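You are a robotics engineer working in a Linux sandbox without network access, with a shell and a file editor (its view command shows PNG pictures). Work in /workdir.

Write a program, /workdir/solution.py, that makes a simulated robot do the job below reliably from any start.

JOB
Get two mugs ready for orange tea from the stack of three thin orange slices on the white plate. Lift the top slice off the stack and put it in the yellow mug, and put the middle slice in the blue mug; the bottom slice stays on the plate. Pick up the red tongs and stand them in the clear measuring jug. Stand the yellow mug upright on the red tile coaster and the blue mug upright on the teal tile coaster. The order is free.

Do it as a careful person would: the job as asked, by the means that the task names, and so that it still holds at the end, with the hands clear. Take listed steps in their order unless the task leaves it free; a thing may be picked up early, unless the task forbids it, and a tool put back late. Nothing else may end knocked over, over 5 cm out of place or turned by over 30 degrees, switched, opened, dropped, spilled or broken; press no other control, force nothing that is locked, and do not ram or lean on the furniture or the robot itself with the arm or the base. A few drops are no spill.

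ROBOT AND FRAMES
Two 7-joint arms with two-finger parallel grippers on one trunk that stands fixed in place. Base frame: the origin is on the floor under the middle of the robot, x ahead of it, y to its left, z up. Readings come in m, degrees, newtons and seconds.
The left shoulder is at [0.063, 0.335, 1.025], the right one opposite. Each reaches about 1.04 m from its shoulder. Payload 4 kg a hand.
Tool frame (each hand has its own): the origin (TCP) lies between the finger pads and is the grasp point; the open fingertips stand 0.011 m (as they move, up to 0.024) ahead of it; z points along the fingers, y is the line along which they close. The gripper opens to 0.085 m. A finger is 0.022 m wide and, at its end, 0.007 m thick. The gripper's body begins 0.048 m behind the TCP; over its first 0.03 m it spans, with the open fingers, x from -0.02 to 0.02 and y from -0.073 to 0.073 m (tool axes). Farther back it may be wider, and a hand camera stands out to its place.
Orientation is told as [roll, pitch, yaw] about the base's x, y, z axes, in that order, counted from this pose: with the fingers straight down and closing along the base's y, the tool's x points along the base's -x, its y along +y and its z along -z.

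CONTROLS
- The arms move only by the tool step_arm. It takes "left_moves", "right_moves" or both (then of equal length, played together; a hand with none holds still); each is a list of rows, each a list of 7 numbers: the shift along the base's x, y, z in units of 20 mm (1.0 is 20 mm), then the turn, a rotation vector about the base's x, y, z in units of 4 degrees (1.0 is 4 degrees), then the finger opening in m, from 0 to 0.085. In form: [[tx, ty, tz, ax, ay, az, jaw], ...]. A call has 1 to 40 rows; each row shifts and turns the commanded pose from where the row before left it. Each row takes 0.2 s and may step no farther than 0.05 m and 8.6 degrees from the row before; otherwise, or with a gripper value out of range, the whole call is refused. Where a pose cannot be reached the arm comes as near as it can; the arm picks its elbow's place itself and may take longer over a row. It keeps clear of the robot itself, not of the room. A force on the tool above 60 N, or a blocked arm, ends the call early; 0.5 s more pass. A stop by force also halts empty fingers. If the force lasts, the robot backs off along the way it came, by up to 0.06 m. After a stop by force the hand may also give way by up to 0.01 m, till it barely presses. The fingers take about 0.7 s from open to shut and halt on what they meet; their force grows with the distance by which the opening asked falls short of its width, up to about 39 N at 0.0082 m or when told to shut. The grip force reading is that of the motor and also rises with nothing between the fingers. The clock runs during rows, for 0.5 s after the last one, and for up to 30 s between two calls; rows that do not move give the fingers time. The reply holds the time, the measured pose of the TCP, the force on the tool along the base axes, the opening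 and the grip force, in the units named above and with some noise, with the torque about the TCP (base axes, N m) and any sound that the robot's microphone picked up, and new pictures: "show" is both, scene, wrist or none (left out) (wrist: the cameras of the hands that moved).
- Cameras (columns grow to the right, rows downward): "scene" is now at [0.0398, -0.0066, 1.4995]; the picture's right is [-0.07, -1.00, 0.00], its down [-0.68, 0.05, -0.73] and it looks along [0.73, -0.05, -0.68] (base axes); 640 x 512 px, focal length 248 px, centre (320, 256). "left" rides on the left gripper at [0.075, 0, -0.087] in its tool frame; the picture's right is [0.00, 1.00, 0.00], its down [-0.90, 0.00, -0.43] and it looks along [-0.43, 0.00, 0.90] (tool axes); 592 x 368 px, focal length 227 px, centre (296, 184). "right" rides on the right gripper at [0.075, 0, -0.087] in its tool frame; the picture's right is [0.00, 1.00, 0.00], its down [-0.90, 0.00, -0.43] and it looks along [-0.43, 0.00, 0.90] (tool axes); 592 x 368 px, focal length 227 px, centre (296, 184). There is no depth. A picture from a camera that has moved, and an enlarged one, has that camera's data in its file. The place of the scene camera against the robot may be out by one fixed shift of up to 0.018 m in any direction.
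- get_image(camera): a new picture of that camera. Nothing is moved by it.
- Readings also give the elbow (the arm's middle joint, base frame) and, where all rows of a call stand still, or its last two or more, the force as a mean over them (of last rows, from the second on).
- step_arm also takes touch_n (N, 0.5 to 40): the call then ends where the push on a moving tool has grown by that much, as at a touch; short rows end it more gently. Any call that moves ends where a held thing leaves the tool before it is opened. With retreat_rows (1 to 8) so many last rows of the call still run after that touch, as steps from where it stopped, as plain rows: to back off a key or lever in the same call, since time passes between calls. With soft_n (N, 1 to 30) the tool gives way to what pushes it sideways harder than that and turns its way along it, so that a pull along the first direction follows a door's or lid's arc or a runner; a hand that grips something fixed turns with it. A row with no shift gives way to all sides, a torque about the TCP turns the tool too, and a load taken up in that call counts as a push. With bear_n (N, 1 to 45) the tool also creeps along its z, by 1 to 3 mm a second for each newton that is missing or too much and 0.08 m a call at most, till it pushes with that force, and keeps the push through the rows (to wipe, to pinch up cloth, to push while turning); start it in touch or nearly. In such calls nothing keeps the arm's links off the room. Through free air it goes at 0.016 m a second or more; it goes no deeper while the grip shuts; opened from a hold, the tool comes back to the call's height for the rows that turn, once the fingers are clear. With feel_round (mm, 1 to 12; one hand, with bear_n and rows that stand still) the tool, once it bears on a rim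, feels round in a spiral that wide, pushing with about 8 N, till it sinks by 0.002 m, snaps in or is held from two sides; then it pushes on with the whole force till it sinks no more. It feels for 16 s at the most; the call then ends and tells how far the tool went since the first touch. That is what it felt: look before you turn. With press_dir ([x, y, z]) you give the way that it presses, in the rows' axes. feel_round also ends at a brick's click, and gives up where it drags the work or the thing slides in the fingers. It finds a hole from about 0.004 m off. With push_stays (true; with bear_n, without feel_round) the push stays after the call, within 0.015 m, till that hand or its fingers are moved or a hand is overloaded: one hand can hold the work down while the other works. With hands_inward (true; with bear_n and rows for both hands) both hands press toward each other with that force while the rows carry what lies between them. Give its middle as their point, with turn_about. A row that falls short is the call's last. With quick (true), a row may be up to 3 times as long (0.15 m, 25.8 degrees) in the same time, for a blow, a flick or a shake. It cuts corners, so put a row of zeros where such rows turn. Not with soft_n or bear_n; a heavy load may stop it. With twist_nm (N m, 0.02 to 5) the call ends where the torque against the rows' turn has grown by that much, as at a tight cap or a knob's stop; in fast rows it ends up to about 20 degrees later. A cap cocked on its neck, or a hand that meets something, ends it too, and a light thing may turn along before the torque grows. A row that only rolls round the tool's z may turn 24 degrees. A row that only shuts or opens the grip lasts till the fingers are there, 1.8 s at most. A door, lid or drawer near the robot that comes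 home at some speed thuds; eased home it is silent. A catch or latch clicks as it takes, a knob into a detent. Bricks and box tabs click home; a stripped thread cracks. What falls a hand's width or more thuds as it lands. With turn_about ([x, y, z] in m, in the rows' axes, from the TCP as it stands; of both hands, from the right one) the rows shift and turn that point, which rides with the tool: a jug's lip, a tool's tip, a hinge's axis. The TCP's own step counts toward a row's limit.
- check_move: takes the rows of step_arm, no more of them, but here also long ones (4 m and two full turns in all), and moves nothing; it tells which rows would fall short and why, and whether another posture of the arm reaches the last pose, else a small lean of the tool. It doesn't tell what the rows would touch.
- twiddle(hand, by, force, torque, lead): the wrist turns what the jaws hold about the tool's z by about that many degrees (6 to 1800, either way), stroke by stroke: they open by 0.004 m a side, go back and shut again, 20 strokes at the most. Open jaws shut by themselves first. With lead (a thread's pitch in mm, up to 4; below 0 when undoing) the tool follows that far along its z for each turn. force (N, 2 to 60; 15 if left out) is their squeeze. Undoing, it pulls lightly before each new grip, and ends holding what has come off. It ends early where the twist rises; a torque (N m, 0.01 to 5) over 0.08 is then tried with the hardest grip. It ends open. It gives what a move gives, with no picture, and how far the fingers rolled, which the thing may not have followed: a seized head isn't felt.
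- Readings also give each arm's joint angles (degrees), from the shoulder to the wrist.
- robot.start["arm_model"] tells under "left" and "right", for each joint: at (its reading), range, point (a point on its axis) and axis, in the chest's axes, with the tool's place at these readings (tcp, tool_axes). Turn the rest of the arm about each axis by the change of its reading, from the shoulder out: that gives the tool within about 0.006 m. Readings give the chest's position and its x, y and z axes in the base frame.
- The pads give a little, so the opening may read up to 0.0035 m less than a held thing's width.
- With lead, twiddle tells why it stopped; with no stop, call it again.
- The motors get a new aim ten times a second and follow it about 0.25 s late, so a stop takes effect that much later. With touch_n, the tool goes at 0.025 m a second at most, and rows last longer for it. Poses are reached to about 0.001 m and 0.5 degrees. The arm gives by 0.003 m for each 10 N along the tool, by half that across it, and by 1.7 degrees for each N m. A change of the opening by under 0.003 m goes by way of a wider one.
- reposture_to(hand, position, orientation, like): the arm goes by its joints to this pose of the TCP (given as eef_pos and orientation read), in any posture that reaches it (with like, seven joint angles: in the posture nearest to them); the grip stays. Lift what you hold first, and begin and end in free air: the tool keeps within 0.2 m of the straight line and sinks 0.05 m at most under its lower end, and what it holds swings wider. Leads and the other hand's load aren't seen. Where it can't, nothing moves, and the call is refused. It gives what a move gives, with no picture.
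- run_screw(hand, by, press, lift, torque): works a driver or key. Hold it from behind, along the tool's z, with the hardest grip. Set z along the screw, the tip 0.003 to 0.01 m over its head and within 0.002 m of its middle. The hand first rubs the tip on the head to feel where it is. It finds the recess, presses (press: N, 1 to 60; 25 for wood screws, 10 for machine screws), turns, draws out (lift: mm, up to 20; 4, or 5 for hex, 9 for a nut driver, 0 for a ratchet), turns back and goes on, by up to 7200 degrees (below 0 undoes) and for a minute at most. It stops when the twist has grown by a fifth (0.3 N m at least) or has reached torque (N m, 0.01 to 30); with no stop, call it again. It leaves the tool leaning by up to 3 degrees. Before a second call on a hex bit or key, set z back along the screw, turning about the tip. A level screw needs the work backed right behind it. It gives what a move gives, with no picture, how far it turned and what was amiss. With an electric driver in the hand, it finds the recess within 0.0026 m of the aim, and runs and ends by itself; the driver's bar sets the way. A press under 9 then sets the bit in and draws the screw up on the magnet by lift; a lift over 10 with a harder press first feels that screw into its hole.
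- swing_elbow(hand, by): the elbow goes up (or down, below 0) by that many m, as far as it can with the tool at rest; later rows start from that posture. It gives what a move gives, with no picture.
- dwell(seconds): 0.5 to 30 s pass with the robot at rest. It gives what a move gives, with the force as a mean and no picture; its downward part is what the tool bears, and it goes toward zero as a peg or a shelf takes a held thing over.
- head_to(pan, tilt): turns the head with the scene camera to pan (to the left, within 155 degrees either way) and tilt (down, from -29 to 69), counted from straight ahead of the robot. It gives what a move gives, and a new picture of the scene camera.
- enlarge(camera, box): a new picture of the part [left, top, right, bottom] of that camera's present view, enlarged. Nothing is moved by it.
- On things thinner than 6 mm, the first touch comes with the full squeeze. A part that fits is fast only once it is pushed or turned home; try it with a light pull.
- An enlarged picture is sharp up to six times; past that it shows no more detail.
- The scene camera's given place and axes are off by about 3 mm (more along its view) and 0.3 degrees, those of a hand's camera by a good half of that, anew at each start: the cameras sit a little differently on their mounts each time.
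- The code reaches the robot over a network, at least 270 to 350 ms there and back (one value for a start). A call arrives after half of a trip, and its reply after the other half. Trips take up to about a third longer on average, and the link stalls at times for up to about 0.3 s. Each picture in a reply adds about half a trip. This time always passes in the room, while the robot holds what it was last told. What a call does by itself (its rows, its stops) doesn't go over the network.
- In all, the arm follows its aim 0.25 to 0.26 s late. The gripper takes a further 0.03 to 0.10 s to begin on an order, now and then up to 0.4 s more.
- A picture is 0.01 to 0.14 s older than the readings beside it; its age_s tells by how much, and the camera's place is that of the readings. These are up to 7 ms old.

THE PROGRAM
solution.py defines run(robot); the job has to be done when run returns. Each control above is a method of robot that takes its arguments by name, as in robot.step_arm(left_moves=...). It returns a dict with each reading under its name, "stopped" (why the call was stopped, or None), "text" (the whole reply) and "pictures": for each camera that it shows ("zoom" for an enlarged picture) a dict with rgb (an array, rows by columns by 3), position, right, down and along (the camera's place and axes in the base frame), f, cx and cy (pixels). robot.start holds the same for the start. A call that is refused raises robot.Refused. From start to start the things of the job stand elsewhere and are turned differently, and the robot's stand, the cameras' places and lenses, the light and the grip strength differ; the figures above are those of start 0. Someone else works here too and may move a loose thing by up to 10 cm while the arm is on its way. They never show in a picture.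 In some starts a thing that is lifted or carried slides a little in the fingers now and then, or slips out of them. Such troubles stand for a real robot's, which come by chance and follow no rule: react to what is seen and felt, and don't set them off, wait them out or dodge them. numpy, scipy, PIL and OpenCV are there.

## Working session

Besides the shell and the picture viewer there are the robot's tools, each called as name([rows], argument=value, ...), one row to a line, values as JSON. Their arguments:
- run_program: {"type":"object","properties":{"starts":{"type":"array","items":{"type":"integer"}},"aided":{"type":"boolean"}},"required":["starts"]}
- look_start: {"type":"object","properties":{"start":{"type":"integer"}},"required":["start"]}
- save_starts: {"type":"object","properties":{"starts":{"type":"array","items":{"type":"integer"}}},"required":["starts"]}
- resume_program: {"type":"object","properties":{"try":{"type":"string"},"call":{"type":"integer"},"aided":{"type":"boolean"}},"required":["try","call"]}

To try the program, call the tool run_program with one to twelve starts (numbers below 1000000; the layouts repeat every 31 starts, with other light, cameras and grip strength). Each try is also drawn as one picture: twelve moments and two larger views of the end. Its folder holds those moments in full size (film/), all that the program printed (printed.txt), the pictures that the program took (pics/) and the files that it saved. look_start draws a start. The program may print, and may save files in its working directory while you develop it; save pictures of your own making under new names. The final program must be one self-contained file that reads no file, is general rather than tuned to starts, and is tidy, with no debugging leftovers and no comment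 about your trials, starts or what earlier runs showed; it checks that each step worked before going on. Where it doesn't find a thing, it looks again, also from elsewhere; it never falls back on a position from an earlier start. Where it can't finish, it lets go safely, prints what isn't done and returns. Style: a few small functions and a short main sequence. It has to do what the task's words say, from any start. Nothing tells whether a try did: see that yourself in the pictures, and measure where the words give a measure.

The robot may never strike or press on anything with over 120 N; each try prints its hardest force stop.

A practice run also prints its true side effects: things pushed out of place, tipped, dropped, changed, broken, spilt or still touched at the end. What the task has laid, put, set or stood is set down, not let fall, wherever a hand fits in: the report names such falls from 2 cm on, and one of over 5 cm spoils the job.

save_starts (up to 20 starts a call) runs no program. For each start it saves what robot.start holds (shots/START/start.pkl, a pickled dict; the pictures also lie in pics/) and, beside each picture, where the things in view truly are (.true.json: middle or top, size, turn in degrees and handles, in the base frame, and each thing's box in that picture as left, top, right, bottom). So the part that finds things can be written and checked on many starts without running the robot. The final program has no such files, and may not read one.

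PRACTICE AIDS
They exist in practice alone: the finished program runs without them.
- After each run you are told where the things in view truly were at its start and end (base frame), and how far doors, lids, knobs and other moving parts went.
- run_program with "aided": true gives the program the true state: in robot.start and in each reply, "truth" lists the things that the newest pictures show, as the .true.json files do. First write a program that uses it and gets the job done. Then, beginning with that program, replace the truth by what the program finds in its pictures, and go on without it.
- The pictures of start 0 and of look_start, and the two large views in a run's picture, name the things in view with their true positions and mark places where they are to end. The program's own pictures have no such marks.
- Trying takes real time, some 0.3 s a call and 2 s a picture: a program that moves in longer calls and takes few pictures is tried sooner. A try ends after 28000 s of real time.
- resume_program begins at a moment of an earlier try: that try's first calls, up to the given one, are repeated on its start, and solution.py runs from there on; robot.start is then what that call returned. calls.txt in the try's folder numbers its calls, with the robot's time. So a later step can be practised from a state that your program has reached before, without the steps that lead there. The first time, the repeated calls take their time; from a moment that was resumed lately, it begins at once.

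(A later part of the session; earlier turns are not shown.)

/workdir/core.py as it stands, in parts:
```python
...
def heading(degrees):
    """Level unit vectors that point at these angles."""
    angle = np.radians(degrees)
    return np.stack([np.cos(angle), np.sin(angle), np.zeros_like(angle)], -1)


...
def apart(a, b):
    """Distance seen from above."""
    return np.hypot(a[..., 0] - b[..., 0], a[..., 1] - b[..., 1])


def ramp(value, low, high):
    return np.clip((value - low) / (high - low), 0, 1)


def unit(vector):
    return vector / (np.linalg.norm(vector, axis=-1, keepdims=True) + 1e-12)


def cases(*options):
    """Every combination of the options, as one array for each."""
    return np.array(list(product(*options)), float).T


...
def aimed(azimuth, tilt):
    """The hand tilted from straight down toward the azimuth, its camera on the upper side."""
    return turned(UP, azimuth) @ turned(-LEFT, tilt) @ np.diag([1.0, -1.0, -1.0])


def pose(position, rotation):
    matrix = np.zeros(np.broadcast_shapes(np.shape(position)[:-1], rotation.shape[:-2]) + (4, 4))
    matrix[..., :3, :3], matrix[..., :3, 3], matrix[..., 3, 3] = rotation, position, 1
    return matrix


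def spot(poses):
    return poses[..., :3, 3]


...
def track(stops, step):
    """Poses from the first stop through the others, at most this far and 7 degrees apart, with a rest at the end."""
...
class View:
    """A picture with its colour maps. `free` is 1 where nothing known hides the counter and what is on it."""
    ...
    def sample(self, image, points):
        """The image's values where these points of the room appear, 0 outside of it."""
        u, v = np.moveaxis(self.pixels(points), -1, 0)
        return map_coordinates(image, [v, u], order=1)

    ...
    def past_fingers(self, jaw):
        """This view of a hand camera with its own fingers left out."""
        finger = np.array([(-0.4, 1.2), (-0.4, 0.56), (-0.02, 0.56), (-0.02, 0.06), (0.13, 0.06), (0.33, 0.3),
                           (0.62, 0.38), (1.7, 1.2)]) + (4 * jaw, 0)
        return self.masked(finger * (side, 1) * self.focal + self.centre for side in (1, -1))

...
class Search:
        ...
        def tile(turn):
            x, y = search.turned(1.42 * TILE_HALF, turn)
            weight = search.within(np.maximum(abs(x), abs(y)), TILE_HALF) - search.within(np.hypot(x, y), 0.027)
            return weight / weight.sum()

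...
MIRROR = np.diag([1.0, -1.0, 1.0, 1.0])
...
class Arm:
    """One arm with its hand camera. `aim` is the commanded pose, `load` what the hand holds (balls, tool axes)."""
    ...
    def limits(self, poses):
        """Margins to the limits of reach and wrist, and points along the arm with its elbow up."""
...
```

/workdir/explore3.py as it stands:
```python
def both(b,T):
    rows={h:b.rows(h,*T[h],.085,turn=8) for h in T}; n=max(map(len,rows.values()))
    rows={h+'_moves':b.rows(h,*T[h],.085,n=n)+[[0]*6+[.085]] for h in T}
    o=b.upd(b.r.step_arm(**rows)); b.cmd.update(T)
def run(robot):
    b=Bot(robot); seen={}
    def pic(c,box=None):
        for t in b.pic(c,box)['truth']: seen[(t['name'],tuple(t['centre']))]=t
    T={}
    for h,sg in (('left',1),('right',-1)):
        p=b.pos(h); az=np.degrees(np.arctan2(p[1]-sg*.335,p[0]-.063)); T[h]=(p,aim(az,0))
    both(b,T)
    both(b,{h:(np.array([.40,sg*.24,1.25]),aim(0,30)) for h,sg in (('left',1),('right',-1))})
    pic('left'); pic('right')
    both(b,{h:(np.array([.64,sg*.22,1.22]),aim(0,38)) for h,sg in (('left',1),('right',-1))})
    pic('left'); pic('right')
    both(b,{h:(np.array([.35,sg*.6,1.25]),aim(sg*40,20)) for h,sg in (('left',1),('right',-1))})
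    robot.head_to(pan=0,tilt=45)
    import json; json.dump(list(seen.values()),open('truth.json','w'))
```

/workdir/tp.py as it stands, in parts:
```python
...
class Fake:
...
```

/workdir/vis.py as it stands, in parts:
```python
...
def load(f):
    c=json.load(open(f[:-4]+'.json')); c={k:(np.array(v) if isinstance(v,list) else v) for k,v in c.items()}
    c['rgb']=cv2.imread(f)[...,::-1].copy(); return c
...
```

```bash
cd /workdir; python3 lg.py 009_start14 55 215 | cut -c1-230 | grep -v -E "F (red|teal|plate|jug|yellow)|T orange" | head -150
```

```text
55 t175 r 1 look [ 0.672 -0.13 0.995] err [0.5 0.2 0.4] jaw 0.052 w 0.0560 g 8 F [1 0 0]
 V rim_match 0.35
56 t177 r 2 [ 0.672 -0.13 0.995] err [0.5 0.3 0.4] jaw 0.080 w 0.0801 g 0 F [-0 0 0]
57 t180 r 11 [ 0.611 -0.147 1.07 ] err [0.2 -0.4 0.5] jaw 0.080 w 0.0801 g 0 F [-0 0 -0]
58 t181 r 1 look [ 0.611 -0.146 1.07 ] err [0.1 0.1 0.1] jaw 0.080 w 0.0801 g 0 F [1 -0 0]
 V ruddiness 0.75
59 t183 r 1 [ 0.611 -0.146 1.07 ] err [0.1 0.1 0.2] jaw 0.085 w 0.0848 g 0 F [0 0 -1]
60 t188 r 20 [ 0.5 -0.853 1.218] err [0.2 -2.9 -1.9] jaw 0.085 w 0.0848 g 0 F [-0 0 -1]
END True
66 t211 both 19 [0.5158, 0.7861, 1.2197] [0.5169, -0.7863, 1.2193] J [-176 -34 -88 83 -70 56 48] [-176 -33 -90 83 -69 54 48] left hand out of reach, approached as far as the arm can: row 16 (row 16: joint 1 at its end (1
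ERRAND the blue mug on the teal coaster
 PLAN left 153.94 [ 0.673 -0.13 0.955] az-60 t62 xaz-60 0.1s
 PLAN right 0.78 [ 0.673 -0.13 0.952] az36 t54 xaz36 0.1s
67 t220 reposture_to right [0.4997, -0.8499, 1.2203]
68 t225 r 21 [ 0.634 -0.157 1.06 ] err [0.5 1.6 -0.3] jaw 0.085 w 0.0848 g 0 F [1 -0 -1]
69 t226 swing_elbow right [0.6341, -0.1571, 1.0596]
70 t228 r 1 look [ 0.634 -0.157 1.06 ] err [0.5 1.3 -0.4] jaw 0.085 w 0.0848 g 0 F [-1 0 0]
 F blue mug [ 0.6755 -0.129 0.875 ] 88 m0.71 d[2.5 1.0 0.0] 0.1s
 F tongs [0.8807 0.0875 0.875 ] -70 m0.88 d[0.6 2.1 0.0] 0.1s
 PLAN right 0.78 [ 0.675 -0.129 0.952] az36 t54 xaz36 0.1s
71 t233 r 16 touch [ 0.635 -0.158 0.988] err [-1.0 1.2 -0.4] jaw 0.085 w 0.0848 g 0 F [-0 -0 -0]
72 t234 r 1 look [ 0.635 -0.158 0.988] err [-1.0 1.1 -0.1] jaw 0.085 w 0.0848 g 0 F [1 0 -0]
 F blue mug [ 0.675 -0.1285 0.875 ] 88 m0.65 d[-0.5 0.5 0.0] 0.1s
 F tongs [0.8807 0.0891 0.875 ] -71 m0.74 d[0.0 1.6 0.0] 0.1s
 PLAN right 0.78 [ 0.675 -0.128 0.952] az36 t54 xaz36 0.1s
73 t236 r 2 [ 0.635 -0.156 0.988] err [-1.0 1.2 0.1] jaw 0.085 w 0.0848 g 0 F [-0 1 -0]
74 t238 r 6 touch [ 0.65 -0.148 0.976] err [-0.2 0.8 -0.0] jaw 0.085 w 0.0848 g 0 F [-0 0 -1]
75 t241 r 9 touch [ 0.675 -0.128 0.952] err [-0.3 0.8 -0.7] jaw 0.085 w 0.0848 g 0 F [-1 -0 0]
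76 t242 r 2 [ 0.675 -0.129 0.952] err [-0.4 0.7 -0.3] jaw 0.000 w 0.0806 g 27 F [0 -0 -0]
77 t245 r 6 [ 0.675 -0.129 0.993] err [-0.0 0.2 0.2] jaw 0.000 w 0.0806 g 27 F [0 1 -3]
 T mug [0.675, -0.112, 0.96] yaw 90.0 tilt 0 [0.915, 1.006] tool [-20.6 -13.8 27.2]
 PLACE [ 0.941 -0.139 0.96 ] az32 t54 xaz32 0.0s
78 t247 r 7 [ 0.797 -0.133 0.992] err [-0.5 0.6 -0.0] jaw 0.000 w 0.0806 g 26 F [-0 -1 -3]
 T mug [0.797, -0.116, 0.96] yaw 88.0 tilt 0 [0.915, 1.006] tool [-20.6 -14.2 26.6]
79 t248 r 1 look [ 0.798 -0.132 0.992] err [0.0 1.6 0.1] jaw 0.000 w 0.0806 g 27 F [0 1 -3]
 F tongs [0.8797 0.0902 0.875 ] -70 m0.93 d[-0.9 1.1 0.0] 0.1s
 PLACE [ 0.943 -0.138 0.96 ] az32 t54 xaz32 0.0s
80 t252 r 8 [ 0.921 -0.139 0.992] err [-22.2 -1.1 -0.2] jaw 0.000 w 0.0806 g 27 F [-0 0 -3] J [-14 83 -104 49 -83 -51 176] right hand out of reach, approached as far as the arm can: row 7 (row 7: joint 7 at its end (1 is
 T mug [0.922, -0.122, 0.96] yaw 85.0 tilt 0 [0.915, 1.005] tool [-20.3 -13.8 26.9]
TROUBLE the right arm fell short or was stopped: None
81 t256 r 13 [ 0.675 -0.128 0.992] err [0.3 0.8 -0.1] jaw 0.000 w 0.0806 g 27 F [-0 1 -3]
 T mug [0.675, -0.111, 0.96] yaw 89.0 tilt 0 [0.914, 1.005] tool [-20.5 -13.8 26.6]
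82 t260 r 18 touch [ 0.675 -0.128 0.952] err [0.1 1.2 9.9] jaw 0.000 w 0.0806 g 26 F [1 0 -3] TOUCH r16
 T mug [0.674, -0.111, 0.92] yaw 89.0 tilt 0 [0.875, 0.966] tool [-20.7 -14.4 26.6]
83 t262 r 2 [ 0.675 -0.128 0.953] err [0.1 0.1 0.3] jaw 0.085 w 0.0852 g 0 F [0 0 0]
84 t264 r 7 [ 0.635 -0.156 0.987] err [-0.8 0.5 -0.5] jaw 0.085 w 0.0852 g 0 F [-1 -1 -1]
85 t266 r 6 [ 0.635 -0.155 1.06 ] err [-0.5 1.8 -0.5] jaw 0.085 w 0.0852 g 0 F [-0 0 1]
86 t271 r 20 [ 0.5 -0.848 1.219] err [-0.1 2.1 -1.1] jaw 0.085 w 0.0852 g 0 F [0 -1 -0]
END False
92 t305 both 19 [0.5151, 0.7855, 1.2205] [0.5166, -0.786, 1.2191] J [-175 -33 -89 83 -69 55 48] [-176 -33 -89 83 -70 55 48] left hand out of reach, approached as far as the arm can: row 16 (row 16: joint 1 at its end (1 
ERRAND the blue mug on the teal coaster
 PLAN left 153.89 [ 0.673 -0.131 0.955] az-60 t62 xaz-60 0.1s
 PLAN right 0.96 [ 0.673 -0.131 0.952] az36 t54 xaz36 0.1s
96 t327 reposture_to right [0.5, -0.8498, 1.2202]
97 t332 r 21 [ 0.633 -0.16 1.06 ] err [-0.7 -0.4 0.3] jaw 0.085 w 0.0852 g 0 F [0 -0 -0]
98 t334 swing_elbow right [0.6331, -0.1611, 1.0602]
99 t335 r 1 look [ 0.633 -0.161 1.06 ] err [-0.5 -1.7 0.2] jaw 0.085 w 0.0852 g 0 F [1 0 -1]
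 F blue mug [ 0.676 -0.1285 0.875 ] 88 m0.72 d[3.0 2.5 0.0] 0.1s
 F tongs [0.8808 0.0878 0.875 ] -70 m0.88 d[0.7 1.9 0.0] 0.3s
 PLAN right 0.78 [ 0.676 -0.128 0.952] az36 t54 xaz36 0.2s
100 t342 r 16 touch [ 0.636 -0.156 0.988] err [-1.0 -0.5 1.1] jaw 0.085 w 0.0852 g 0 F [1 1 -0]
101 t343 r 1 look [ 0.636 -0.156 0.989] err [-1.0 -0.6 1.3] jaw 0.085 w 0.0852 g 0 F [-0 -0 1]
 F blue mug [ 0.676 -0.129 0.875] 88 m0.66 d[0.0 -0.5 0.0] 0.1s
 F tongs [0.8807 0.0893 0.875 ] -71 m0.75 d[-0.1 1.4 0.0] 0.3s
 PLAN right 0.78 [ 0.676 -0.129 0.952] az36 t54 xaz36 0.2s
102 t346 r 2 [ 0.636 -0.158 0.989] err [-1.2 -0.5 1.0] jaw 0.085 w 0.0852 g 0 F [0 0 0]
103 t348 r 6 touch [ 0.65 -0.148 0.974] err [-0.7 -0.3 -0.3] jaw 0.085 w 0.0852 g 0 F [1 0 -0]
104 t350 r 9 touch [ 0.676 -0.128 0.953] err [-1.0 0.3 0.3] jaw 0.085 w 0.0852 g 0 F [-0 -0 0]
105 t352 r 2 [ 0.676 -0.128 0.954] err [-0.8 0.4 0.8] jaw 0.000 w 0.0805 g 27 F [0 0 2]
 T mug [0.676, -0.111, 0.92] yaw 89.0 tilt 0 [0.875, 0.965] tool [-21.2 -13.9 28.0]
106 t354 r 6 [ 0.676 -0.128 0.992] err [-0.8 0.7 -0.2] jaw 0.000 w 0.0805 g 26 F [-1 0 -3]
 T mug [0.676, -0.111, 0.959] yaw 89.0 tilt 0 [0.914, 1.004] tool [-21.3 -13.6 27.8]
 PLACE [ 0.941 -0.139 0.96 ] az32 t54 xaz32 0.0s
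107 t357 r 7 [ 0.798 -0.134 0.994] err [-0.0 -0.9 1.4] jaw 0.000 w 0.0805 g 27 F [0 -0 -3]
 T mug [0.799, -0.117, 0.96] yaw 87.0 tilt 0 [0.915, 1.005] tool [-21.5 -13.9 28.2]
108 t358 r 1 look [ 0.798 -0.134 0.994] err [-0.1 -1.0 1.4] jaw 0.000 w 0.0805 g 27 F [-0 -0 -3]
 F tongs [0.8799 0.0895 0.875 ] -70 m0.93 d[-0.9 0.2 0.0] 0.1s
 PLACE [ 0.943 -0.139 0.96 ] az32 t54 xaz32 0.0s
109 t362 r 8 [ 0.915 -0.138 0.994] err [-28.4 0.7 1.9] jaw 0.000 w 0.0805 g 26 F [0 -0 -3] J [-15 81 -99 50 -88 -49 176] right hand out of reach, approached as far as the arm can: row 6 (row 6: joint 7 at its end (1 is a
 T mug [0.915, -0.121, 0.961] yaw 85.0 tilt 0 [0.915, 1.006] tool [-21.2 -14.3 27.3]
TROUBLE the right arm fell short or was stopped: None
110 t367 r 14 [ 0.678 -0.129 0.991] err [2.1 -0.1 -0.9] jaw 0.000 w 0.0805 g 27 F [0 0 -3]
 T mug [0.678, -0.112, 0.958] yaw 88.0 tilt 0 [0.912, 1.003] tool [-21.2 -14.0 27.6]
111 t371 r 18 touch [ 0.676 -0.129 0.954] err [2.3 0.1 10.4] jaw 0.000 w 0.0805 g 27 F [0 -0 -2] TOUCH r15
 T mug [0.676, -0.112, 0.92] yaw 88.0 tilt 0 [0.875, 0.965] tool [-21.6 -13.8 27.6]
112 t372 r 2 [ 0.676 -0.129 0.954] err [0.1 0.0 0.3] jaw 0.085 w 0.0852 g 0 F [1 0 2]
113 t374 r 7 [ 0.637 -0.157 0.99 ] err [0.2 0.3 0.7] jaw 0.085 w 0.0852 g 0 F [-1 0 0]
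114 t377 r 6 [ 0.636 -0.157 1.061] err [-0.9 -0.3 1.2] jaw 0.085 w 0.0852 g 0 F [0 0 -0]
115 t382 r 20 [ 0.498 -0.849 1.22 ] err [-2.3 0.7 0.5] jaw 0.085 w 0.0852 g 0 F [0 -0 -1]
END False
121 t411 both 19 [0.5153, 0.7855, 1.2221] [0.5157, -0.7856, 1.2208] J [-175 -33 -89 83 -69 55 47] [-175 -33 -89 83 -70 55 48] left hand out of reach, approached as far as the arm can: row 16 (row 16: joint 1 at its end (
ERRAND the blue mug on the teal coaster
 PLAN left 154.43 [ 0.675 -0.13 0.955] az-60 t62 xaz-60 0.1s
 PLAN right 1.06 [ 0.675 -0.13 0.952] az36 t54 xaz36 0.1s
125 t433 reposture_to right [0.5006, -0.8503, 1.2197]
126 t439 r 21 [ 0.636 -0.159 1.061] err [0.1 0.0 1.1] jaw 0.085 w 0.0852 g 0 F [-0 -0 0]
127 t440 swing_elbow right [0.6356, -0.1595, 1.061]
128 t441 r 1 look [ 0.636 -0.16 1.061] err [-0.1 -0.6 0.9] jaw 0.085 w 0.0852 g 0 F [0 1 1]
 F blue mug [ 0.677 -0.1285 0.875 ] 88 m0.71 d[2.0 2.0 0.0] 0.1s
 F tongs [0.8807 0.0879 0.875 ] -70 m0.88 d[0.2 2.1 0.0] 0.1s
 PLAN right 0.78 [ 0.677 -0.128 0.952] az36 t54 xaz36 0.1s
129 t446 r 16 touch [ 0.638 -0.157 0.987] err [-0.3 -0.8 0.2] jaw 0.085 w 0.0852 g 0 F [0 0 -1]
130 t448 r 1 look [ 0.638 -0.157 0.987] err [-0.2 -0.9 0.4] jaw 0.085 w 0.0852 g 0 F [-0 0 0]
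 F blue mug [ 0.677 -0.1285 0.875 ] 84 m0.65 d[0.0 0.0 0.0] 0.1s
 F tongs [0.8804 0.0896 0.875 ] -71 m0.75 d[-0.3 1.8 0.0] 0.1s
 PLAN right 0.78 [ 0.677 -0.128 0.952] az36 t54 xaz36 0.1s
131 t450 r 2 [ 0.638 -0.157 0.988] err [0.3 -0.4 0.4] jaw 0.085 w 0.0852 g 0 F [-0 0 -0]
132 t452 r 6 touch [ 0.65 -0.147 0.976] err [-0.7 -0.2 1.0] jaw 0.085 w 0.0852 g 0 F [-0 0 0]
133 t455 r 10 touch [ 0.678 -0.128 0.951] err [-0.2 0.4 -0.2] jaw 0.085 w 0.0852 g 0 F [0 -0 0]
134 t457 r 2 [ 0.678 -0.128 0.951] err [-0.2 0.1 -0.1] jaw 0.000 w 0.0803 g 27 F [1 -0 0]
135 t459 r 6 [ 0.678 -0.129 0.992] err [-0.1 -0.4 0.3] jaw 0.000 w 0.0803 g 27 F [0 -1 -3]
 T mug [0.676, -0.112, 0.96] yaw 88.0 tilt 0 [0.915, 1.005] tool [-20.7 -14.4 25.5]
 PLACE [ 0.941 -0.139 0.96 ] az32 t54 xaz32 0.0s
136 t461 r 7 [ 0.798 -0.131 0.992] err [-0.7 2.0 0.2] jaw 0.000 w 0.0803 g 27 F [-1 -0 -3]
 T mug [0.798, -0.115, 0.96] yaw 87.0 tilt 0 [0.915, 1.006] tool [-20.6 -13.4 26.1]
137 t462 r 1 look [ 0.798 -0.132 0.992] err [-0.7 1.5 0.1] jaw 0.000 w 0.0803 g 26 F [0 2 -3]
 F tongs [0.8797 0.09 0.875 ] -70 m0.93 d[-0.7 0.4 0.0] 0.1s
 PLACE [ 0.943 -0.138 0.96 ] az32 t54 xaz32 0.0s
138 t466 r 8 [ 0.916 -0.138 0.993] err [-27.0 -0.5 0.5] jaw 0.000 w 0.0803 g 26 F [-0 -0 -3] J [-15 81 -100 50 -88 -49 176] right hand out of reach, approached as far as the arm can: row 6 (row 6: joint 7 at its end (1 i
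 T mug [0.916, -0.122, 0.961] yaw 85.0 tilt 0 [0.916, 1.006] tool [-20.5 -13.9 25.9]
TROUBLE the right arm fell short or was stopped: None
139 t471 r 14 [ 0.676 -0.126 0.992] err [-1.2 2.3 -0.7] jaw 0.000 w 0.0803 g 26 F [-0 -1 -3]
 T mug [0.675, -0.11, 0.96] yaw 88.0 tilt 0 [0.915, 1.005] tool [-20.5 -13.6 25.6]
140 t475 r 18 touch [ 0.678 -0.128 0.952] err [-0.5 3.1 8.5] jaw 0.000 w 0.0803 g 27 F [-0 0 -2] TOUCH r16
 T mug [0.677, -0.111, 0.92] yaw 88.0 tilt 0 [0.875, 0.965] tool [-20.3 -13.9 26.0]
141 t477 r 2 [ 0.678 -0.128 0.952] err [0.1 -0.2 0.2] jaw 0.085 w 0.0851 g 0 F [1 -1 -0]
142 t479 r 7 [ 0.638 -0.157 0.987] err [0.1 -1.1 0.0] jaw 0.085 w 0.0851 g 0 F [-0 0 0]
143 t481 r 6 [ 0.639 -0.158 1.06 ] err [1.1 -1.3 -0.4] jaw 0.085 w 0.0851 g 0 F [0 0 0]
144 t486 r 20 [ 0.501 -0.849 1.22 ] err [0.8 0.8 -0.5] jaw 0.085 w 0.0851 g 0 F [0 0 -0]
END False
150 t516 both 19 [0.5178, 0.7856, 1.2201] [0.5157, -0.7859, 1.2206] J [-175 -33 -89 83 -70 54 48] [-175 -33 -89 83 -70 55 48] left hand out of reach, approached as far as the arm can: row 16 (row 16: joint 1 at its end (
ERRAND the yellow mug on the red coaster
 PLAN left 0.08 [ 0.493 -0.01 0.949] az-24 t45 xaz-24 0.2s
 PLAN right 0.11 [ 0.493 -0.01 0.945] az0 t35 xaz0 0.1s
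154 t539 reposture_to left [0.5002, 0.8498, 1.2202]
155 t545 l 24 [0.455 0.003 1.061] err [0.9 -4.0 1.2] jaw 0.085 w 0.0850 g 0 F [-1 0 0]
156 t548 swing_elbow left [0.4556, 0.0042, 1.061]
157 t549 l 1 look [0.456 0.004 1.061] err [1.3 -3.4 1.0] jaw 0.085 w 0.0850 g 0 F [0 1 0]
 F blue mug [ 0.6765 -0.13 0.875 ] 92 m0.63 d[1.0 0.0 0.0] 0.1s
 F stack [ 0.7135 -0.409 0.888 ] 0 m0.62 d[-0.5 1.0 0.0] 0.0s
 F tongs [0.8794 0.0879 0.875 ] -71 m0.82 d[0.4 0.7 0.0] 0.2s
 PLAN left 0.08 [ 0.496 -0.009 0.949] az-24 t45 xaz-24 0.2s
158 t554 l 15 touch [0.456 0.011 0.989] err [-0.5 -0.5 -1.1] jaw 0.085 w 0.0850 g 0 F [-0 -1 0]
159 t555 l 1 look [0.456 0.011 0.99 ] err [-0.5 -0.7 -0.8] jaw 0.085 w 0.0850 g 0 F [1 1 -0]
 F blue mug [ 0.6225 -0.0815 0.875 ] -60 m0.26 d[-54.0 48.5 0.0] 0.1s
 PLAN left 0.08 [ 0.496 -0.009 0.949] az-24 t45 xaz-24 0.2s
160 t557 l 2 [0.457 0.008 0.99 ] err [0.2 -0.2 -0.9] jaw 0.085 w 0.0850 g 0 F [0 0 0]
161 t559 l 5 touch [0.47 0.002 0.976] err [-0.0 -0.2 -1.5] jaw 0.085 w 0.0850 g 0 F [1 0 1]
162 t561 l 9 touch [ 0.497 -0.008 0.949] err [1.3 0.4 -1.5] jaw 0.085 w 0.0850 g 0 F [0 0 -0]
163 t563 l 2 [ 0.497 -0.008 0.95 ] err [0.8 0.5 -0.8] jaw 0.000 w 0.0766 g 27 F [-0 -0 0]
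```

```bash
cd /workdir; grep -n -i -E "0\.05[0-9]|pinch|squeez" explore3.py | head -20; ls runs/003_start1 runs/004_start2 runs/005_start0; head -c 2500 runs/003_start1/printed.txt; grep -h -i "left the" runs/00[67]*/log.txt | cut -c1-200; python3 lg.py 009_start14 66 82 -f | grep -E "^[0-9]" | sed -E 's/err.*J / J /' | cut -c1-150; grep -E "both|reposture" runs/009_start14/log.txt | head -8 | cut -c1-170
```

```text
runs/003_start1:
calls.txt
film
film.png
pics
printed.txt
solution.py

runs/004_start2:
calls.txt
film
film.png
pics
printed.txt
solution.py
truth.json

runs/005_start0:
calls.txt
film
film.png
pics
printed.txt
solution.py
truth.json
go left [0.3371 0.167  1.211 ] err mm [ 0.1  0.1 -0.5] deg 0.4 F [0.4, 0.1, -0.2] 0.0853 0.1 J [30.1, 2.2, 0.1, 74.0, -0.3, 103.8, 1.3] E [0.0787, 0.3277, 1.4471]  [] t 4.5 real 9.4 []
go left [0.35 0.6  1.25] err mm [-1.2  4.2  0.7] deg 0.3 F [0.0, 0.4, -0.7] 0.0853 0.1 J [-0.2, -2.5, 42.3, 74.0, 0.9, 88.1, 2.7] E [0.0447, 0.3394, 1.4444]  [] t 7.6 real 5.7 []
go right [ 0.3462 -0.1467  1.2114] err mm [ 0.   0.5 -1.2] deg 0.1 F [-0.1, 0.4, 0.0] 0.085 0.1 J [34.6, 4.7, 2.5, 71.4, -0.3, 103.9, 1.4] E [0.0896, -0.3146, 1.4451]  [] t 12.3 real 8.8 []
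go right [ 0.35 -0.6   1.25] err mm [4.4 0.  3. ] deg 0.0 F [-0.1, -0.1, -1.0] 0.085 0.1 J [3.8, -2.5, 45.1, 73.5, 1.3, 88.3, 1.7] E [0.0449, -0.3383, 1.4443]  [] t 16.3 real 5.8 []
go right [ 0.56  -0.27   1.024] err mm [-0.3  2.3  0.2] deg 0.1 F [-0.2, -0.5, 0.2] 0.0 25.8 J [20.8, 28.4, 23.3, 74.5, -11.1, 79.3, 12.1] E [0.2485, -0.2651, 1.3951]  [] t 21.2 real 7.2 []
go right [ 0.56  -0.27   0.939] err mm [-2.7  0.8  0.9] deg 0.2 F [-1.1, -0.8, -0.9] 0.0 25.6 J [20.3, 31.9, 21.7, 84.9, -12.3, 65.7, 13.6] E [0.2729, -0.2582, 1.3812]  [] t 23.4 real 3.6 []
go right [ 0.56  -0.27   0.904] err mm [-0.4 -0.3 23.7] deg 0.1 F [-0.1, -0.1, 1.3] 0.0 23.4 J [19.9, 32.9, 21.3, 85.6, -12.7, 64.0, 14.0] E [0.2787, -0.2557, 1.3755] stopped in row 8 (right hand): the force on the tool changed by as muc [] t 25.8 real 6.2 []
top at 0.9034011605515475
go right [ 0.56  -0.27   0.944] err mm [ 0.1  0.2 -0.2] deg 0.0 F [-0.4, 0.3, 0.8] 0.0 25.6 J [19.9, 32.0, 21.5, 83.9, -12.2, 66.5, 13.5] E [0.2732, -0.2591, 1.3812]  [] t 27.0 real 3.4 []
grip right 0.072 0.0715 0.0 [0.3, -0.1, 0.5] [0.0, -0.03, 0.02] None ['left_mean force[-0.14, 0.1, -0.02]', 'right_mean force[-0.36, -0.19, 0.2]', "right joints allow a turn about the tool's z of[230.0, -220.0]"]
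go right [ 0.56   -0.27    0.9175] err mm [-0.5 -0.5  1.6] deg 0.0 F [0.5, 0.2, 0.3] 0.0715 0.1 J [19.6, 33.4, 20.9, 86.4, -12.7, 62.6, 14.0] E [0.2819, -0.2569, 1.3746]  [] t 31.0 real 5.0 []
grip right 0.052 0.0551 8.4 [-0.6, 0.0, 1.0] [-0.01, -0.02, 0.0] None ['left_mean force[0.12, -0.01, -0.17]', 'right_mean force[-0.06, -0.03, 0.27]', "right joints allow a turn about the tool's z of[230.0, -220.0]"]
go right [ 0.56  -0.27   0.944] err mm [-0.4 -0.8  0.1] deg 0.0 F [0.6, -0.3, -0.4] 0.0551 8.2 J [19.7, 31.8, 21.1, 84.0, -11.9, 66.4, 13.4] E [0.2746, -0.2605, 1.3827]  [] t 34.5 real 5.0 []
go right [ 0.56  -0.27   1.014] err mm [-0.4 -0.9  1.6] deg 0.1 F [0.3, 0.3, -0.8] 0.0551 7.9 26 t80 r 20  [ 0.556 -0.066  0.998] err [15.4 -308.2 -48.6] jaw 0.052 w 0.0518 g 0 F [0 2 -1] J [21 37 45 82 -26 72 -3] stopped in row 5 (right hand): the held thing left the tool; the commanded pose 
472 t1478 l 6  [0.689 0.119 0.945] err [0.8 0.9 0.2] jaw 0.000 w 0.0001 g 31 F [0 0 -0] J [-125 -59 -103 71 -55 65 -3] stopped in row 6 (left hand): the held thing left the tool; the commanded pose is
338 t994 r 17  [0.732 0.004 1.012] err [-0.5 2.0 -0.4] jaw 0.052 w 0.0517 g 0 F [1 1 -0] J [-134 -47 -127 68 -65 53 53] stopped in row 17 (right hand): the held thing left the tool; the commanded pose
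66 t211 both 19 [0.5158, 0.7861, 1.2197] [0.5169, -0.7863, 1.2193] J [-176 -34 -88 83 -70 56 48] [-176 -33 -90 83 -69 54 48] left hand out of reach, a
67 t220 reposture_to right J [-51 16 -2 80 1 29 -1] [0.4997, -0.8499, 1.2203]
68 t225 r 21 [ 0.634 -0.157 1.06 ]  J [-30 23 -44 109 -57 10 83]
69 t226 swing_elbow right J [-23 20 -35 109 -68 14 92] [0.6341, -0.1571, 1.0596]
70 t228 r 1 look [ 0.634 -0.157 1.06 ]  J [-23 20 -35 109 -68 14 92]
71 t233 r 16 touch [ 0.635 -0.158 0.988]  J [-17 27 -28 115 -117 16 144]
72 t234 r 1 look [ 0.635 -0.158 0.988]  J [-17 27 -28 115 -117 16 144]
73 t236 r 2 [ 0.635 -0.156 0.988]  J [-17 27 -28 115 -117 16 144]
74 t238 r 6 touch [ 0.65 -0.148 0.976]  J [-13 29 -24 113 -120 16 147]
75 t241 r 9 touch [ 0.675 -0.128 0.952]  J [-6 34 -20 110 -127 17 152]
76 t242 r 2 [ 0.675 -0.129 0.952]  J [-6 34 -20 110 -127 17 152]
77 t245 r 6 [ 0.675 -0.129 0.993]  J [-17 33 -35 107 -115 7 143]
78 t247 r 7 [ 0.797 -0.133 0.992]  J [-24 55 -60 82 -112 -17 157]
79 t248 r 1 look [ 0.798 -0.132 0.992]  J [-23 55 -59 82 -112 -18 157]
80 t252 r 8 [ 0.921 -0.139 0.992]  J [-14 83 -104 49 -83 -51 176] right hand out of reach, approached as far as the arm can: row 7 (row 7: joint 7 at 
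81 t256 r 13 [ 0.675 -0.128 0.992]  J [-34 78 -103 106 -69 -58 133]
82 t260 r 18 touch [ 0.675 -0.128 0.952]  J [-35 82 -100 109 -63 -57 130] TOUCH r16
1 t8 reposture_to left J [-48 16 2 80 -1 29 1] [0.5003, 0.8498, 1.2203] 
2 t16 reposture_to right J [-51 16 -1 80 -0 29 0] [0.4993, -0.8503, 1.2201] 
3 t19 both 13 [0.3605, 0.4382, 1.2506] [0.3587, -0.438, 1.2516] J [-46 -10 -12 81 -13 92 32] [-46 -10 -12 81 -13 92 32] 
4 t22 both 8 [0.351, 0.1999, 1.2499] [0.3484, -0.2005, 1.2492] J [-47 -27 -40 86 -19 87 2] [-47 -28 -39 86 -20 88 4] 
5 t26 both 10 [0.6425, 0.2182, 1.2197] [0.6398, -0.2205, 1.2197] J [-122 -26 -104 70 -33 65 12] [-122 -24 -105 71 -31 64 12] 
6 t31 both 19 [0.5158, 0.7854, 1.2195] [0.5161, -0.7859, 1.2197] J [-175 -33 -89 83 -69 55 48] [-175 -34 -88 83 -70 56 48]  left hand out of reach, approached as far as t
7 t44 reposture_to right J [-50 16 -1 80 1 29 -1] [0.5006, -0.8496, 1.2197] 
31 t106 reposture_to left J [-49 16 1 80 -0 29 -0] [0.5005, 0.8505, 1.2201] 
```

```bash
cd /workdir; python3 lg.py 009_start14 168 215 | cut -c1-200 | grep -v -E "F (red|teal|plate|jug|yellow|blue|stack)|T orange" | head -60; python3 - <<'E'
import pickle
s=pickle.load(open('/workdir/shots/0/start.pkl','rb'))
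m=s['arm_model']['left']
print(m.keys() if isinstance(m,dict) else type(m)); print(m)
E
```

```text
168 t576 l 16 touch [0.709 0.08 0.958] err [1.3 -0.8 12.8] jaw 0.000 w 0.0766 g 27 F [0 0 -2] TOUCH r13
 T mug [0.723, 0.073, 0.928] yaw -24.0 tilt 0 [0.883, 0.973] tool [-9.9 0.2 32.0]
169 t578 l 2 [0.709 0.081 0.958] err [-0.1 1.0 0.1] jaw 0.085 w 0.0851 g 0 F [0 1 -1]
170 t580 l 7 [0.67 0.098 1. ] err [-0.5 1.1 0.1] jaw 0.085 w 0.0851 g 0 F [0 -1 -1]
171 t582 l 5 [0.67 0.098 1.06 ] err [0.3 0.9 0.5] jaw 0.085 w 0.0851 g 0 F [-0 1 -0]
172 t587 l 21 [0.514 0.787 1.206] err [13.9 -62.8 -13.9] jaw 0.085 w 0.0851 g 0 F [0 -0 -1] J [-175 -35 -88 86 -75 55 53] left hand out of reach, approached as far as the arm can: row 19 (row 19: join
TROUBLE the left arm fell short or was stopped: None
END True
178 t616 both 19 [0.5146, 0.7859, 1.2231] [0.5145, -0.7862, 1.2195] J [-176 -32 -91 83 -67 54 47] [-176 -34 -88 83 -71 56 48] left hand out of reach, approached as far as the arm can: row 16 (row 16: 
ERRAND the tongs in the jug
 PLAN left 4.36 [0.856 0.14 0.906] az-61 t46 xaz101 0.2s
 PLAN right 245.88 [0.85 0.142 0.908] az34 t22 xaz112 0.2s
179 t625 reposture_to left [0.4999, 0.8503, 1.2195]
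180 t631 l 22 [0.831 0.185 1.059] err [-0.9 1.0 -1.2] jaw 0.064 w 0.0648 g 0 F [-0 -1 1]
181 t632 swing_elbow left [0.8308, 0.1852, 1.0586]
182 t633 l 1 look [0.831 0.185 1.058] err [-1.0 1.2 -1.6] jaw 0.064 w 0.0648 g 0 F [1 -0 -0]
 F tongs [0.88 0.0811 0.875 ] -70 m0.76 d[0.0 -4.7 0.0] 0.1s
 PLAN left 4.43 [0.857 0.136 0.906] az-61 t46 xaz101 0.2s
183 t638 l 18 touch [0.833 0.18 0.976] err [-0.0 2.2 -0.4] jaw 0.064 w 0.0648 g 0 F [0 -1 -1]
184 t639 l 1 look [0.833 0.18 0.976] err [0.1 2.2 -0.2] jaw 0.064 w 0.0648 g 0 F [1 -0 -0]
 PLAN left 4.41 [0.857 0.136 0.906] az-61 t46 xaz101 0.2s
185 t642 l 7 [0.834 0.18 1.059] err [0.9 2.0 -0.6] jaw 0.064 w 0.0648 g 0 F [1 -1 0]
186 t644 l 4 [0.833 0.181 1.06 ] err [0.5 1.7 0.4] jaw 0.064 w 0.0648 g 0 F [0 -0 -0]
187 t645 swing_elbow left [0.8327, 0.1812, 1.0601]
188 t646 l 1 look [0.833 0.181 1.06 ] err [0.5 1.7 0.2] jaw 0.064 w 0.0648 g 0 F [-0 -1 -0]
 F tongs [0.8799 0.0816 0.875 ] -70 m0.77 d[-0.0 0.5 0.0] 0.2s
 PLAN left 4.42 [0.857 0.136 0.906] az-61 t46 xaz101 0.2s
189 t652 l 19 touch [0.832 0.179 0.974] err [0.5 0.7 -0.5] jaw 0.064 w 0.0648 g 0 F [-0 -0 0]
190 t653 l 1 look [0.832 0.179 0.975] err [0.6 0.7 -0.0] jaw 0.064 w 0.0648 g 0 F [-1 1 -0]
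 PLAN left 4.41 [0.857 0.136 0.906] az-61 t46 xaz101 0.2s
191 t655 l 7 [0.833 0.179 1.06 ] err [1.3 0.5 0.1] jaw 0.064 w 0.0648 g 0 F [0 0 -0]
192 t657 l 4 [0.833 0.181 1.06 ] err [0.6 1.3 0.3] jaw 0.064 w 0.0648 g 0 F [1 -0 -0]
193 t658 swing_elbow left [0.8329, 0.1812, 1.0602]
194 t660 l 1 look [0.833 0.181 1.06 ] err [0.6 1.1 0.2] jaw 0.064 w 0.0648 g 0 F [0 -0 1]
 F tongs [0.8798 0.0815 0.875 ] -70 m0.76 d[-0.1 -0.1 0.0] 0.1s
 PLAN left 4.41 [0.857 0.136 0.906] az-61 t46 xaz101 0.2s
195 t665 l 19 touch [0.833 0.179 0.975] err [1.6 0.3 0.2] jaw 0.064 w 0.0648 g 0 F [1 -0 1]
196 t666 l 1 look [0.833 0.179 0.975] err [1.7 0.4 0.4] jaw 0.064 w 0.0648 g 0 F [0 -0 -0]
 PLAN left 4.41 [0.857 0.136 0.906] az-61 t46 xaz101 0.2s
197 t669 l 7 [0.833 0.178 1.062] err [1.4 -0.3 1.7] jaw 0.064 w 0.0648 g 0 F [0 0 0]
198 t670 l 2 [0.834 0.18 1.061] err [1.7 -0.2 1.4] jaw 0.064 w 0.0648 g 0 F [0 -0 0]
199 t671 swing_elbow left [0.8339, 0.1797, 1.0616]
200 t672 l 1 look [0.834 0.18 1.062] err [1.7 -0.2 1.5] jaw 0.064 w 0.0648 g 0 F [0 0 1]
 F tongs [0.881 0.0792 0.875 ] -70 m0.77 d[1.2 -2.2 0.0] 0.2s
 PLAN left 4.46 [0.858 0.134 0.906] az-61 t46 xaz101 0.3s
201 t678 l 19 touch [0.834 0.179 0.975] err [2.0 1.0 1.3] jaw 0.064 w 0.0648 g 0 F [0 0 0]
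202 t679 l 1 look [0.834 0.179 0.975] err [2.0 1.0 1.2] jaw 0.064 w 0.0648 g 0 F [-1 0 -0]
 PLAN left 4.46 [0.858 0.134 0.906] az-61 t46 xaz101 0.3s
203 t682 l 7 [0.833 0.178 1.061] err [1.3 0.6 1.2] jaw 0.064 w 0.0648 g 0 F [1 0 -1]
TROUBLE the tongs is not where it was
204 t683 l 1 [0.833 0.179 1.061] err [1.2 0.8 1.4] jaw 0.085 w 0.0854 g 0 F [0 -1 0]
205 t689 l 22 [0.502 0.851 1.222] err [2.2 1.3 2.1] jaw 0.085 w 0.0854 g 0 F [0 -1 0]
END False
211 t712 both 19 [0.5166, 0.7867, 1.2204] [0.5154, -0.7861, 1.2188] J [-176 -35 -86 83 -73 58 49] [-175 -34 -88 83 -71 56 48] left hand out of reach, approached as far as the arm can: row 16 (row 16: 
ERRAND the tongs in the jug
 PLAN left 4.62 [0.857 0.142 0.906] az-60 t46 xaz101 0.2s
 PLAN right 246.49 [0.851 0.144 0.908] az34 t22 xaz112 0.2s
215 t735 reposture_to left [0.4997, 0.8502, 1.2198]
dict_keys(['at', 'range', 'point', 'axis', 'slides', 'tcp', 'tool_axes'])
{'at': [28.75, 11.47, -11.9, 63.5, 2.44, 105.26, 140.17], 'range': [[-175.0, 175.0], [-126.0, 126.0], [-175.0, 175.0], [2.0, 145.0], [-175.0, 175.0], [-117.0, 117.0], [-175.0, 175.0]], 'point': [[0.06, 0.33, -0.1284], [0.0626, 0.3347, 0.0], [0.1023, 0.3202, 0.2062], [0.1349, 0.2952, 0.4126], [0.2853, 0.1617, 0.4677], [0.3637, 0.0962, 0.4956], [0.3636, 0.096, 0.3282]], 'axis': [[0.0, 0.0, -1.0], [0.481, 0.8767, 0.0], [0.1744, -0.0957, 0.98], [0.6479, 0.7606, -0.041], [0.7414, -0.6173, 0.2632], [0.6398, 0.7685, 0.0001], [0.0001, 0.0, -1.0]], 'slides': [False, False, False, False, False, False, False], 'tcp': [0.3636, 0.096, 0.1861], 'tool_axes': [[-1.0, -0.0009, -0.0001], [-0.0009, 1.0, 0.0], [0.0001, 0.0, -1.0]]}
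```

```bash
cd /workdir; cat > ik.py <<'E'
import pickle,numpy as np,core as S
from scipy.spatial.transform import Rotation as Ro
_m=pickle.load(open('shots/0/start.pkl','rb'))['arm_model']['left']
AT=np.radians(_m['at']); P=np.array(_m['point'])+[0,0,1.025]; A=S.unit(np.array(_m['axis'])); LIM=np.radians(_m['range'])
T0=np.eye(4); T0[:3,3]=np.array(_m['tcp'])+[0,0,1.025]; T0[:3,:3]=Ro.from_matrix(np.array(_m['tool_axes']).T).as_matrix()
K=np.array([[[0,-a[2],a[1]],[a[2],0,-a[0]],[-a[1],a[0],0]] for a in A])
def fk(q):
    R=np.eye(3); t=np.zeros(3); ps=[];ax=[]
    for i in range(7):
        ps.append(R@P[i]+t); ax.append(R@A[i]); d=q[i]-AT[i]
        r=np.eye(3)+np.sin(d)*K[i]+(1-np.cos(d))*K[i]@K[i]
        t=t+R@(P[i]-r@P[i]); R=R@r
    T=np.eye(4); T[:3,:3]=R@T0[:3,:3]; T[:3,3]=R@T0[:3,3]+t
    return T,np.array(ps),np.array(ax)
def logr(R):
    v=np.array([R[2,1]-R[1,2],R[0,2]-R[2,0],R[1,0]-R[0,1]])/2; s=np.linalg.norm(v)
    return v if s<1e-9 else v/s*np.arctan2(s,(np.trace(R)-1)/2)
W=np.ones(7); LAM=.02; WR=.3
def solve(q,G,n=12):
    for _ in range(n):
        T,ps,ax=fk(q); e=np.r_[G[:3,3]-T[:3,3],WR*logr(G[:3,:3]@T[:3,:3].T)]
        if np.linalg.norm(e)<2e-4: break
        J=np.vstack([np.cross(ax,T[:3,3]-ps).T,WR*ax.T])
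        dq=W*(J.T@np.linalg.solve((J*W)@J.T+LAM**2*np.eye(6),e))
        q=np.clip(q+dq*min(1,.3/abs(dq).max()),LIM[:,0],LIM[:,1])
    return q,np.linalg.norm(e)
def follow(q,stops,step=.02,side='left'):
    """joint path (deg) along stops; worst error; arm points"""
    if side=='right': stops=[S.MIRROR@s@S.MIRROR for s in stops]
    q=np.radians(q); Q=[];E=[]
    for G in S.track([fk(q)[0],*stops],step)[1:]:
        q,e=solve(q,G); Q.append(q);E.append(e)
    return np.degrees(Q),max(E)
if __name__=='__main__':
    np.set_printoptions(precision=0,suppress=True)
    q=[-48,16,2,80,-1,29,1]; print(fk(np.radians(q))[0][:3,3]*1000)
    for s in ((0.36, 0.44, 1.25, 20), (0.35, 0.2, 1.25, 27), (0.64, 0.22, 1.22, 38)):
        Q,e=follow(q,[S.pose(s[:3],S.aimed(0,s[3]))]); q=Q[-1]; print(q,e)
    print('want [-46 -10 -12 81 -13 92 32] [-47 -27 -40 86 -19 87 2] [-122 -26 -104 70 -33 65 12]')
    q=[-51,16,-2,80,1,29,-1]
    Q,e=follow(q,[S.pose((.634,-.157,1.06),S.aimed(36,54))],side='right'); print(Q[-1],'want [-30 23 -44 109 -57 10 83]')
    q=[-23,20,-35,109,-68,14,92]
    for p,az,w in(((.635,-.158,.988),36,'-17 27 -28 115 -117 16 144'),((.675,-.128,.952),36,'-6 34 -20 110 -127 17 152'),((.675,-.129,.993),36,'-17 33 -35 107 -115 7 143'),((.797,-.133,.992),34,'-24 55 -60 82 -112 -17 157'),((.921,-.139,.992),32,'-14 83 -104 49 -83 -51 176')):
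        Q,e=follow(q,[S.pose(p,S.aimed(az,54))],side='right'); q=Q[-1]; print(q,'%.4f'%e,w)
E
python3 ik.py; for f in runs/009*/log.txt; do grep -E "^[0-9]+ t[0-9]+ [lr] " $f | sed -E 's/.*J \[([-0-9 ]+)\].*/\1/' | awk -v f=$f '{if($2>m2)m2=$2; if($2<n2)n2=$2; a=($3<0?-$3:$3); if($2>35&&a>m3)m3=a; if($6<n6)n6=$6; b=($7<0?-$7:$7); if(b>m7)m7=b; c=($5<0?-$5:$5); if(c>m5)m5=c} END{print f,"J2",n2,m2,"J3",m3,"J5",m5,"J6min",n6,"J7",m7}'; done
```

```text
[ 504.  848. 1219.]
[-47. -10. -12.  81. -13.  92.  32.] 2.3708351254496003e-05
[-46. -27. -40.  86. -19.  87.   2.] 1.0036639685819875e-05
[-123.  -23. -109.   71.  -28.   63.    9.] 0.00014213958476363693
want [-46 -10 -12 81 -13 92 32] [-47 -27 -40 86 -19 87 2] [-122 -26 -104 70 -33 65 12]
[-31.  23. -47. 109. -52.  10.  79.] want [-30 23 -44 109 -57 10 83]
[-41.  46. -71. 114. -64. -17. 106.] 0.0007 -17 27 -28 115 -117 16 144
[-33.  54. -69. 109. -59. -23. 104.] 0.0000 -6 34 -20 110 -127 17 152
[-32.  45. -64. 106. -73. -15. 112.] 0.0001 -17 33 -35 107 -115 7 143
[ -25.   58.  -65.   82. -104.  -22.  152.] 0.0002 -24 55 -60 82 -112 -17 157
[ -15.   75.  -84.   49. -103.  -41.  175.] 0.0184 -14 83 -104 49 -83 -51 176
runs/009_start0/log.txt J2 -52 50 J3 26 J5 78 J6min  J7 95
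runs/009_start1/log.txt J2 -16 53 J3 34 J5 66 J6min  J7 95
runs/009_start11/log.txt J2 -66 58 J3 19 J5 76 J6min -12 J7 100
runs/009_start12/log.txt J2  57 J3 34 J5 58 J6min  J7 95
runs/009_start13/log.txt J2 -51 47 J3 34 J5 73 J6min  J7 83
runs/009_start14/log.txt J2 -35 83 J3 116 J5 127 J6min -82 J7 176
runs/009_start15/log.txt J2  59 J3 45 J5 87 J6min -5 J7 88
runs/009_start16/log.txt J2 -56 58 J3 32 J5 75 J6min  J7 90
runs/009_start17/log.txt J2 -8 57 J3 53 J5 94 J6min  J7 124
runs/009_start18/log.txt J2 -11 54 J3 54 J5 63 J6min  J7 98
runs/009_start19/log.txt J2  64 J3 60 J5 69 J6min  J7 119
runs/009_start4/log.txt J2  67 J3 47 J5 147 J6min -33 J7 157
```

```bash
cd /workdir; cat > t18.py <<'E'
import core as S, numpy as np, ik, tp
np.set_printoptions(precision=2,suppress=True)
arm=S.Arm(tp.Fake(),'left')
def view(p):
    R=p[:3,:3]; v=copy(V0); v.eye=S.spot(p)+R@S.CAMERA
    v.matrix=np.c_[np.eye(3,2)*227,np.append(v.centre,1)]@np.array([R@[0,1.,0],R@[-.9023,0,-.4312],R@[-.4312,0,.9023]]); return v
from copy import copy
V0=S.View(dict(position=[0,0,1],f=227,cx=296,cy=184,right=[0,1,0],down=[1,0,0],along=[0,0,1],rgb=np.zeros((368,592,3),np.uint8)),cast=0.).past_fingers(.085)
def grid(x,y): 
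    a,b=S.cases(np.linspace(*x,9),np.linspace(*y,11)); return np.c_[a,b,0*a+.875]
ringp=lambda r,h: S.heading(np.arange(0,360,30.))*r+h*S.UP
SET={'jug':(grid((.45,.73),(.05,.5)),np.vstack([ringp(.058,.145),ringp(.045,0)])),'mug':(grid((.42,1.0),(-.33,.3)),ringp(.04,.09)),
 'flat':(grid((.42,1.08),(-.55,.5)),ringp(.04,0.01))}
def score(st):
    vs=[]
    for s in st:
        p=S.pose(s[:3],S.aimed(s[4],s[3])); vs+=[view(p),view(S.MIRROR@p@S.MIRROR)]
    out=[]
    for k,(g,r) in SET.items():
        fr=np.array([v.sample(v.free,g[:,None]+r).mean(1)*S.ramp(-S.apart(v.eye,g)/(v.eye[2]-.92),-1.4,-.6) for v in vs]); fr.sort(0)
        out+=[fr[-1].min(),np.mean(fr[-1]),np.mean(fr[-2])]
    return np.array(out)
def drift(st):
    q=[-50,16,0,80,0,29,0]; Q,e=ik.follow(q,[S.pose(s[:3],S.aimed(s[4],s[3])) for s in st]+[S.REST],.04); return abs(Q[:,2]).max(),Q[-1],e
if __name__=='__main__':
  for st in ([(0.36, 0.44, 1.25, 20,0), (0.35, 0.2, 1.25, 27,0), (0.64, 0.22, 1.22, 38,0)],[(0.46,0.44,1.23,5,0),(0.5,0.18,1.24,14,0),(0.66,0.22,1.22,35,0)],[(0.36, 0.44, 1.25, 20,0), (0.64, 0.22, 1.22, 38,0), (0.35, 0.2, 1.25, 27,0)],[(0.6,0.46,1.25,25,0),(0.58,0.14,1.27,20,0)]):
    print(score(st),drift(st))
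  rng=np.random.default_rng(0); best=np.array([(0.46,0.44,1.23,5,0),(0.5,0.18,1.24,14,0),(0.66,0.22,1.22,35,0)])
  def val(st):
    for s in st:
        p=S.pose(s[:3],S.aimed(s[4],s[3])); room,l=arm.limits(p)
        if room.min()<.45 or S.apart(l[0],arm.shoulder)<.355 or s[1]<.15 or not 1.22<=s[2]<=1.28: return -9
    return score(st)@np.tile([1,1,1],3)
  bv=val(best)
  for i in range(2500):
    st=best+rng.normal(size=(3,5))*[.02,.03,.015,3,0]*(rng.random((3,5))<.4); v=val(st)
    if v>bv: best,bv=st,v
  print(best,score(best),drift(best))
E
time python3 t18.py
```

```text
[0.55 0.92 0.77 0.52 0.93 0.62 0.11 0.83 0.52] (np.float64(110.50888281211665), array([-175.  ,  -36.25,  -90.74,   80.31,  -74.31,   55.42,   47.78]), np.float64(0.12302715276072941))
[0.75 0.96 0.84 0.48 0.94 0.66 0.17 0.85 0.54] (np.float64(29.33912566129469), array([-50.8 ,  15.89,  -1.36,  80.01,   1.31,  29.11,  -1.13]), np.float64(5.805972441752681e-05))
[0.55 0.92 0.77 0.52 0.93 0.62 0.11 0.83 0.52] (np.float64(49.551631434016514), array([-42.7 ,  15.73,   9.81,  80.34,  -6.72,  29.24,   4.92]), np.float64(0.00015389262648798541))
[0.38 0.93 0.75 0.   0.75 0.58 0.   0.78 0.54] (np.float64(21.6879724539093), array([-44.43,  15.73,   7.42,  80.26,  -4.99,  29.18,   3.61]), np.float64(0.00018864221661476775))
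[[ 0.46  0.27  1.26  8.43  0.  ]
 [ 0.59  0.23  1.27 19.13  0.  ]
 [ 0.73  0.24  1.28 37.63  0.  ]] [0.96 1.   0.79 0.84 1.   0.86 0.54 0.95 0.68] (np.float64(30.81345211241845), array([-56.91,  16.31,  -9.87,  79.77,   7.55,  29.29,  -5.81]), np.float64(8.960662851909676e-05))
real	0m12.141s
user	0m11.699s
sys	0m0.272s
```

```bash
cd /workdir; cat > t19.py <<'E'
from t18 import *
for st in ([(0.46,0.4,1.25,7,0),(0.57,0.2,1.26,19,0),(0.71,0.26,1.25,38,0)],[(0.46,0.34,1.25,8,0),(0.57,0.19,1.26,19,0),(0.71,0.26,1.26,38,0)],[(0.46,0.3,1.25,8,0),(0.57,0.2,1.26,19,0),(0.72,0.28,1.26,38,0)],[(0.62,0.46,1.25,27,0),(0.48,0.15,1.25,10,0)]):
    print(score(st),drift(st),[ (arm.limits(S.pose(s[:3],S.aimed(0,s[3])))[0].min().round(2)) for s in st])
E
python3 t19.py
```

```text
[0.7  0.98 0.78 0.58 0.96 0.74 0.44 0.91 0.63] (np.float64(26.489292849261652), array([-53.15,  16.02,  -4.63,  79.92,   3.68,  29.15,  -2.92]), np.float64(7.742286144228744e-05)) [np.float64(0.53), np.float64(0.96), np.float64(1.48)]
[0.82 0.99 0.8  0.72 0.98 0.76 0.47 0.93 0.64] (np.float64(28.873409524470183), array([-55.01,  16.15,  -7.2 ,  79.84,   5.57,  29.2 ,  -4.33]), np.float64(8.077579192537609e-05)) [np.float64(0.64), np.float64(0.91), np.float64(1.3)]
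[0.85 0.99 0.8  0.7  0.98 0.75 0.53 0.93 0.64] (np.float64(30.088977734423807), array([-56.71,  16.29,  -9.59,  79.77,   7.34,  29.28,  -5.65]), np.float64(6.429227155995894e-05)) [np.float64(0.63), np.float64(0.96), np.float64(1.18)]
[0.5  0.95 0.69 0.06 0.78 0.4  0.   0.79 0.4 ] (np.float64(25.81129960957095), array([-42.99,  15.73,   9.4 ,  80.32,  -6.4 ,  29.24,   4.68]), np.float64(9.366068437324229e-05)) [np.float64(1.37), np.float64(0.55)]
```

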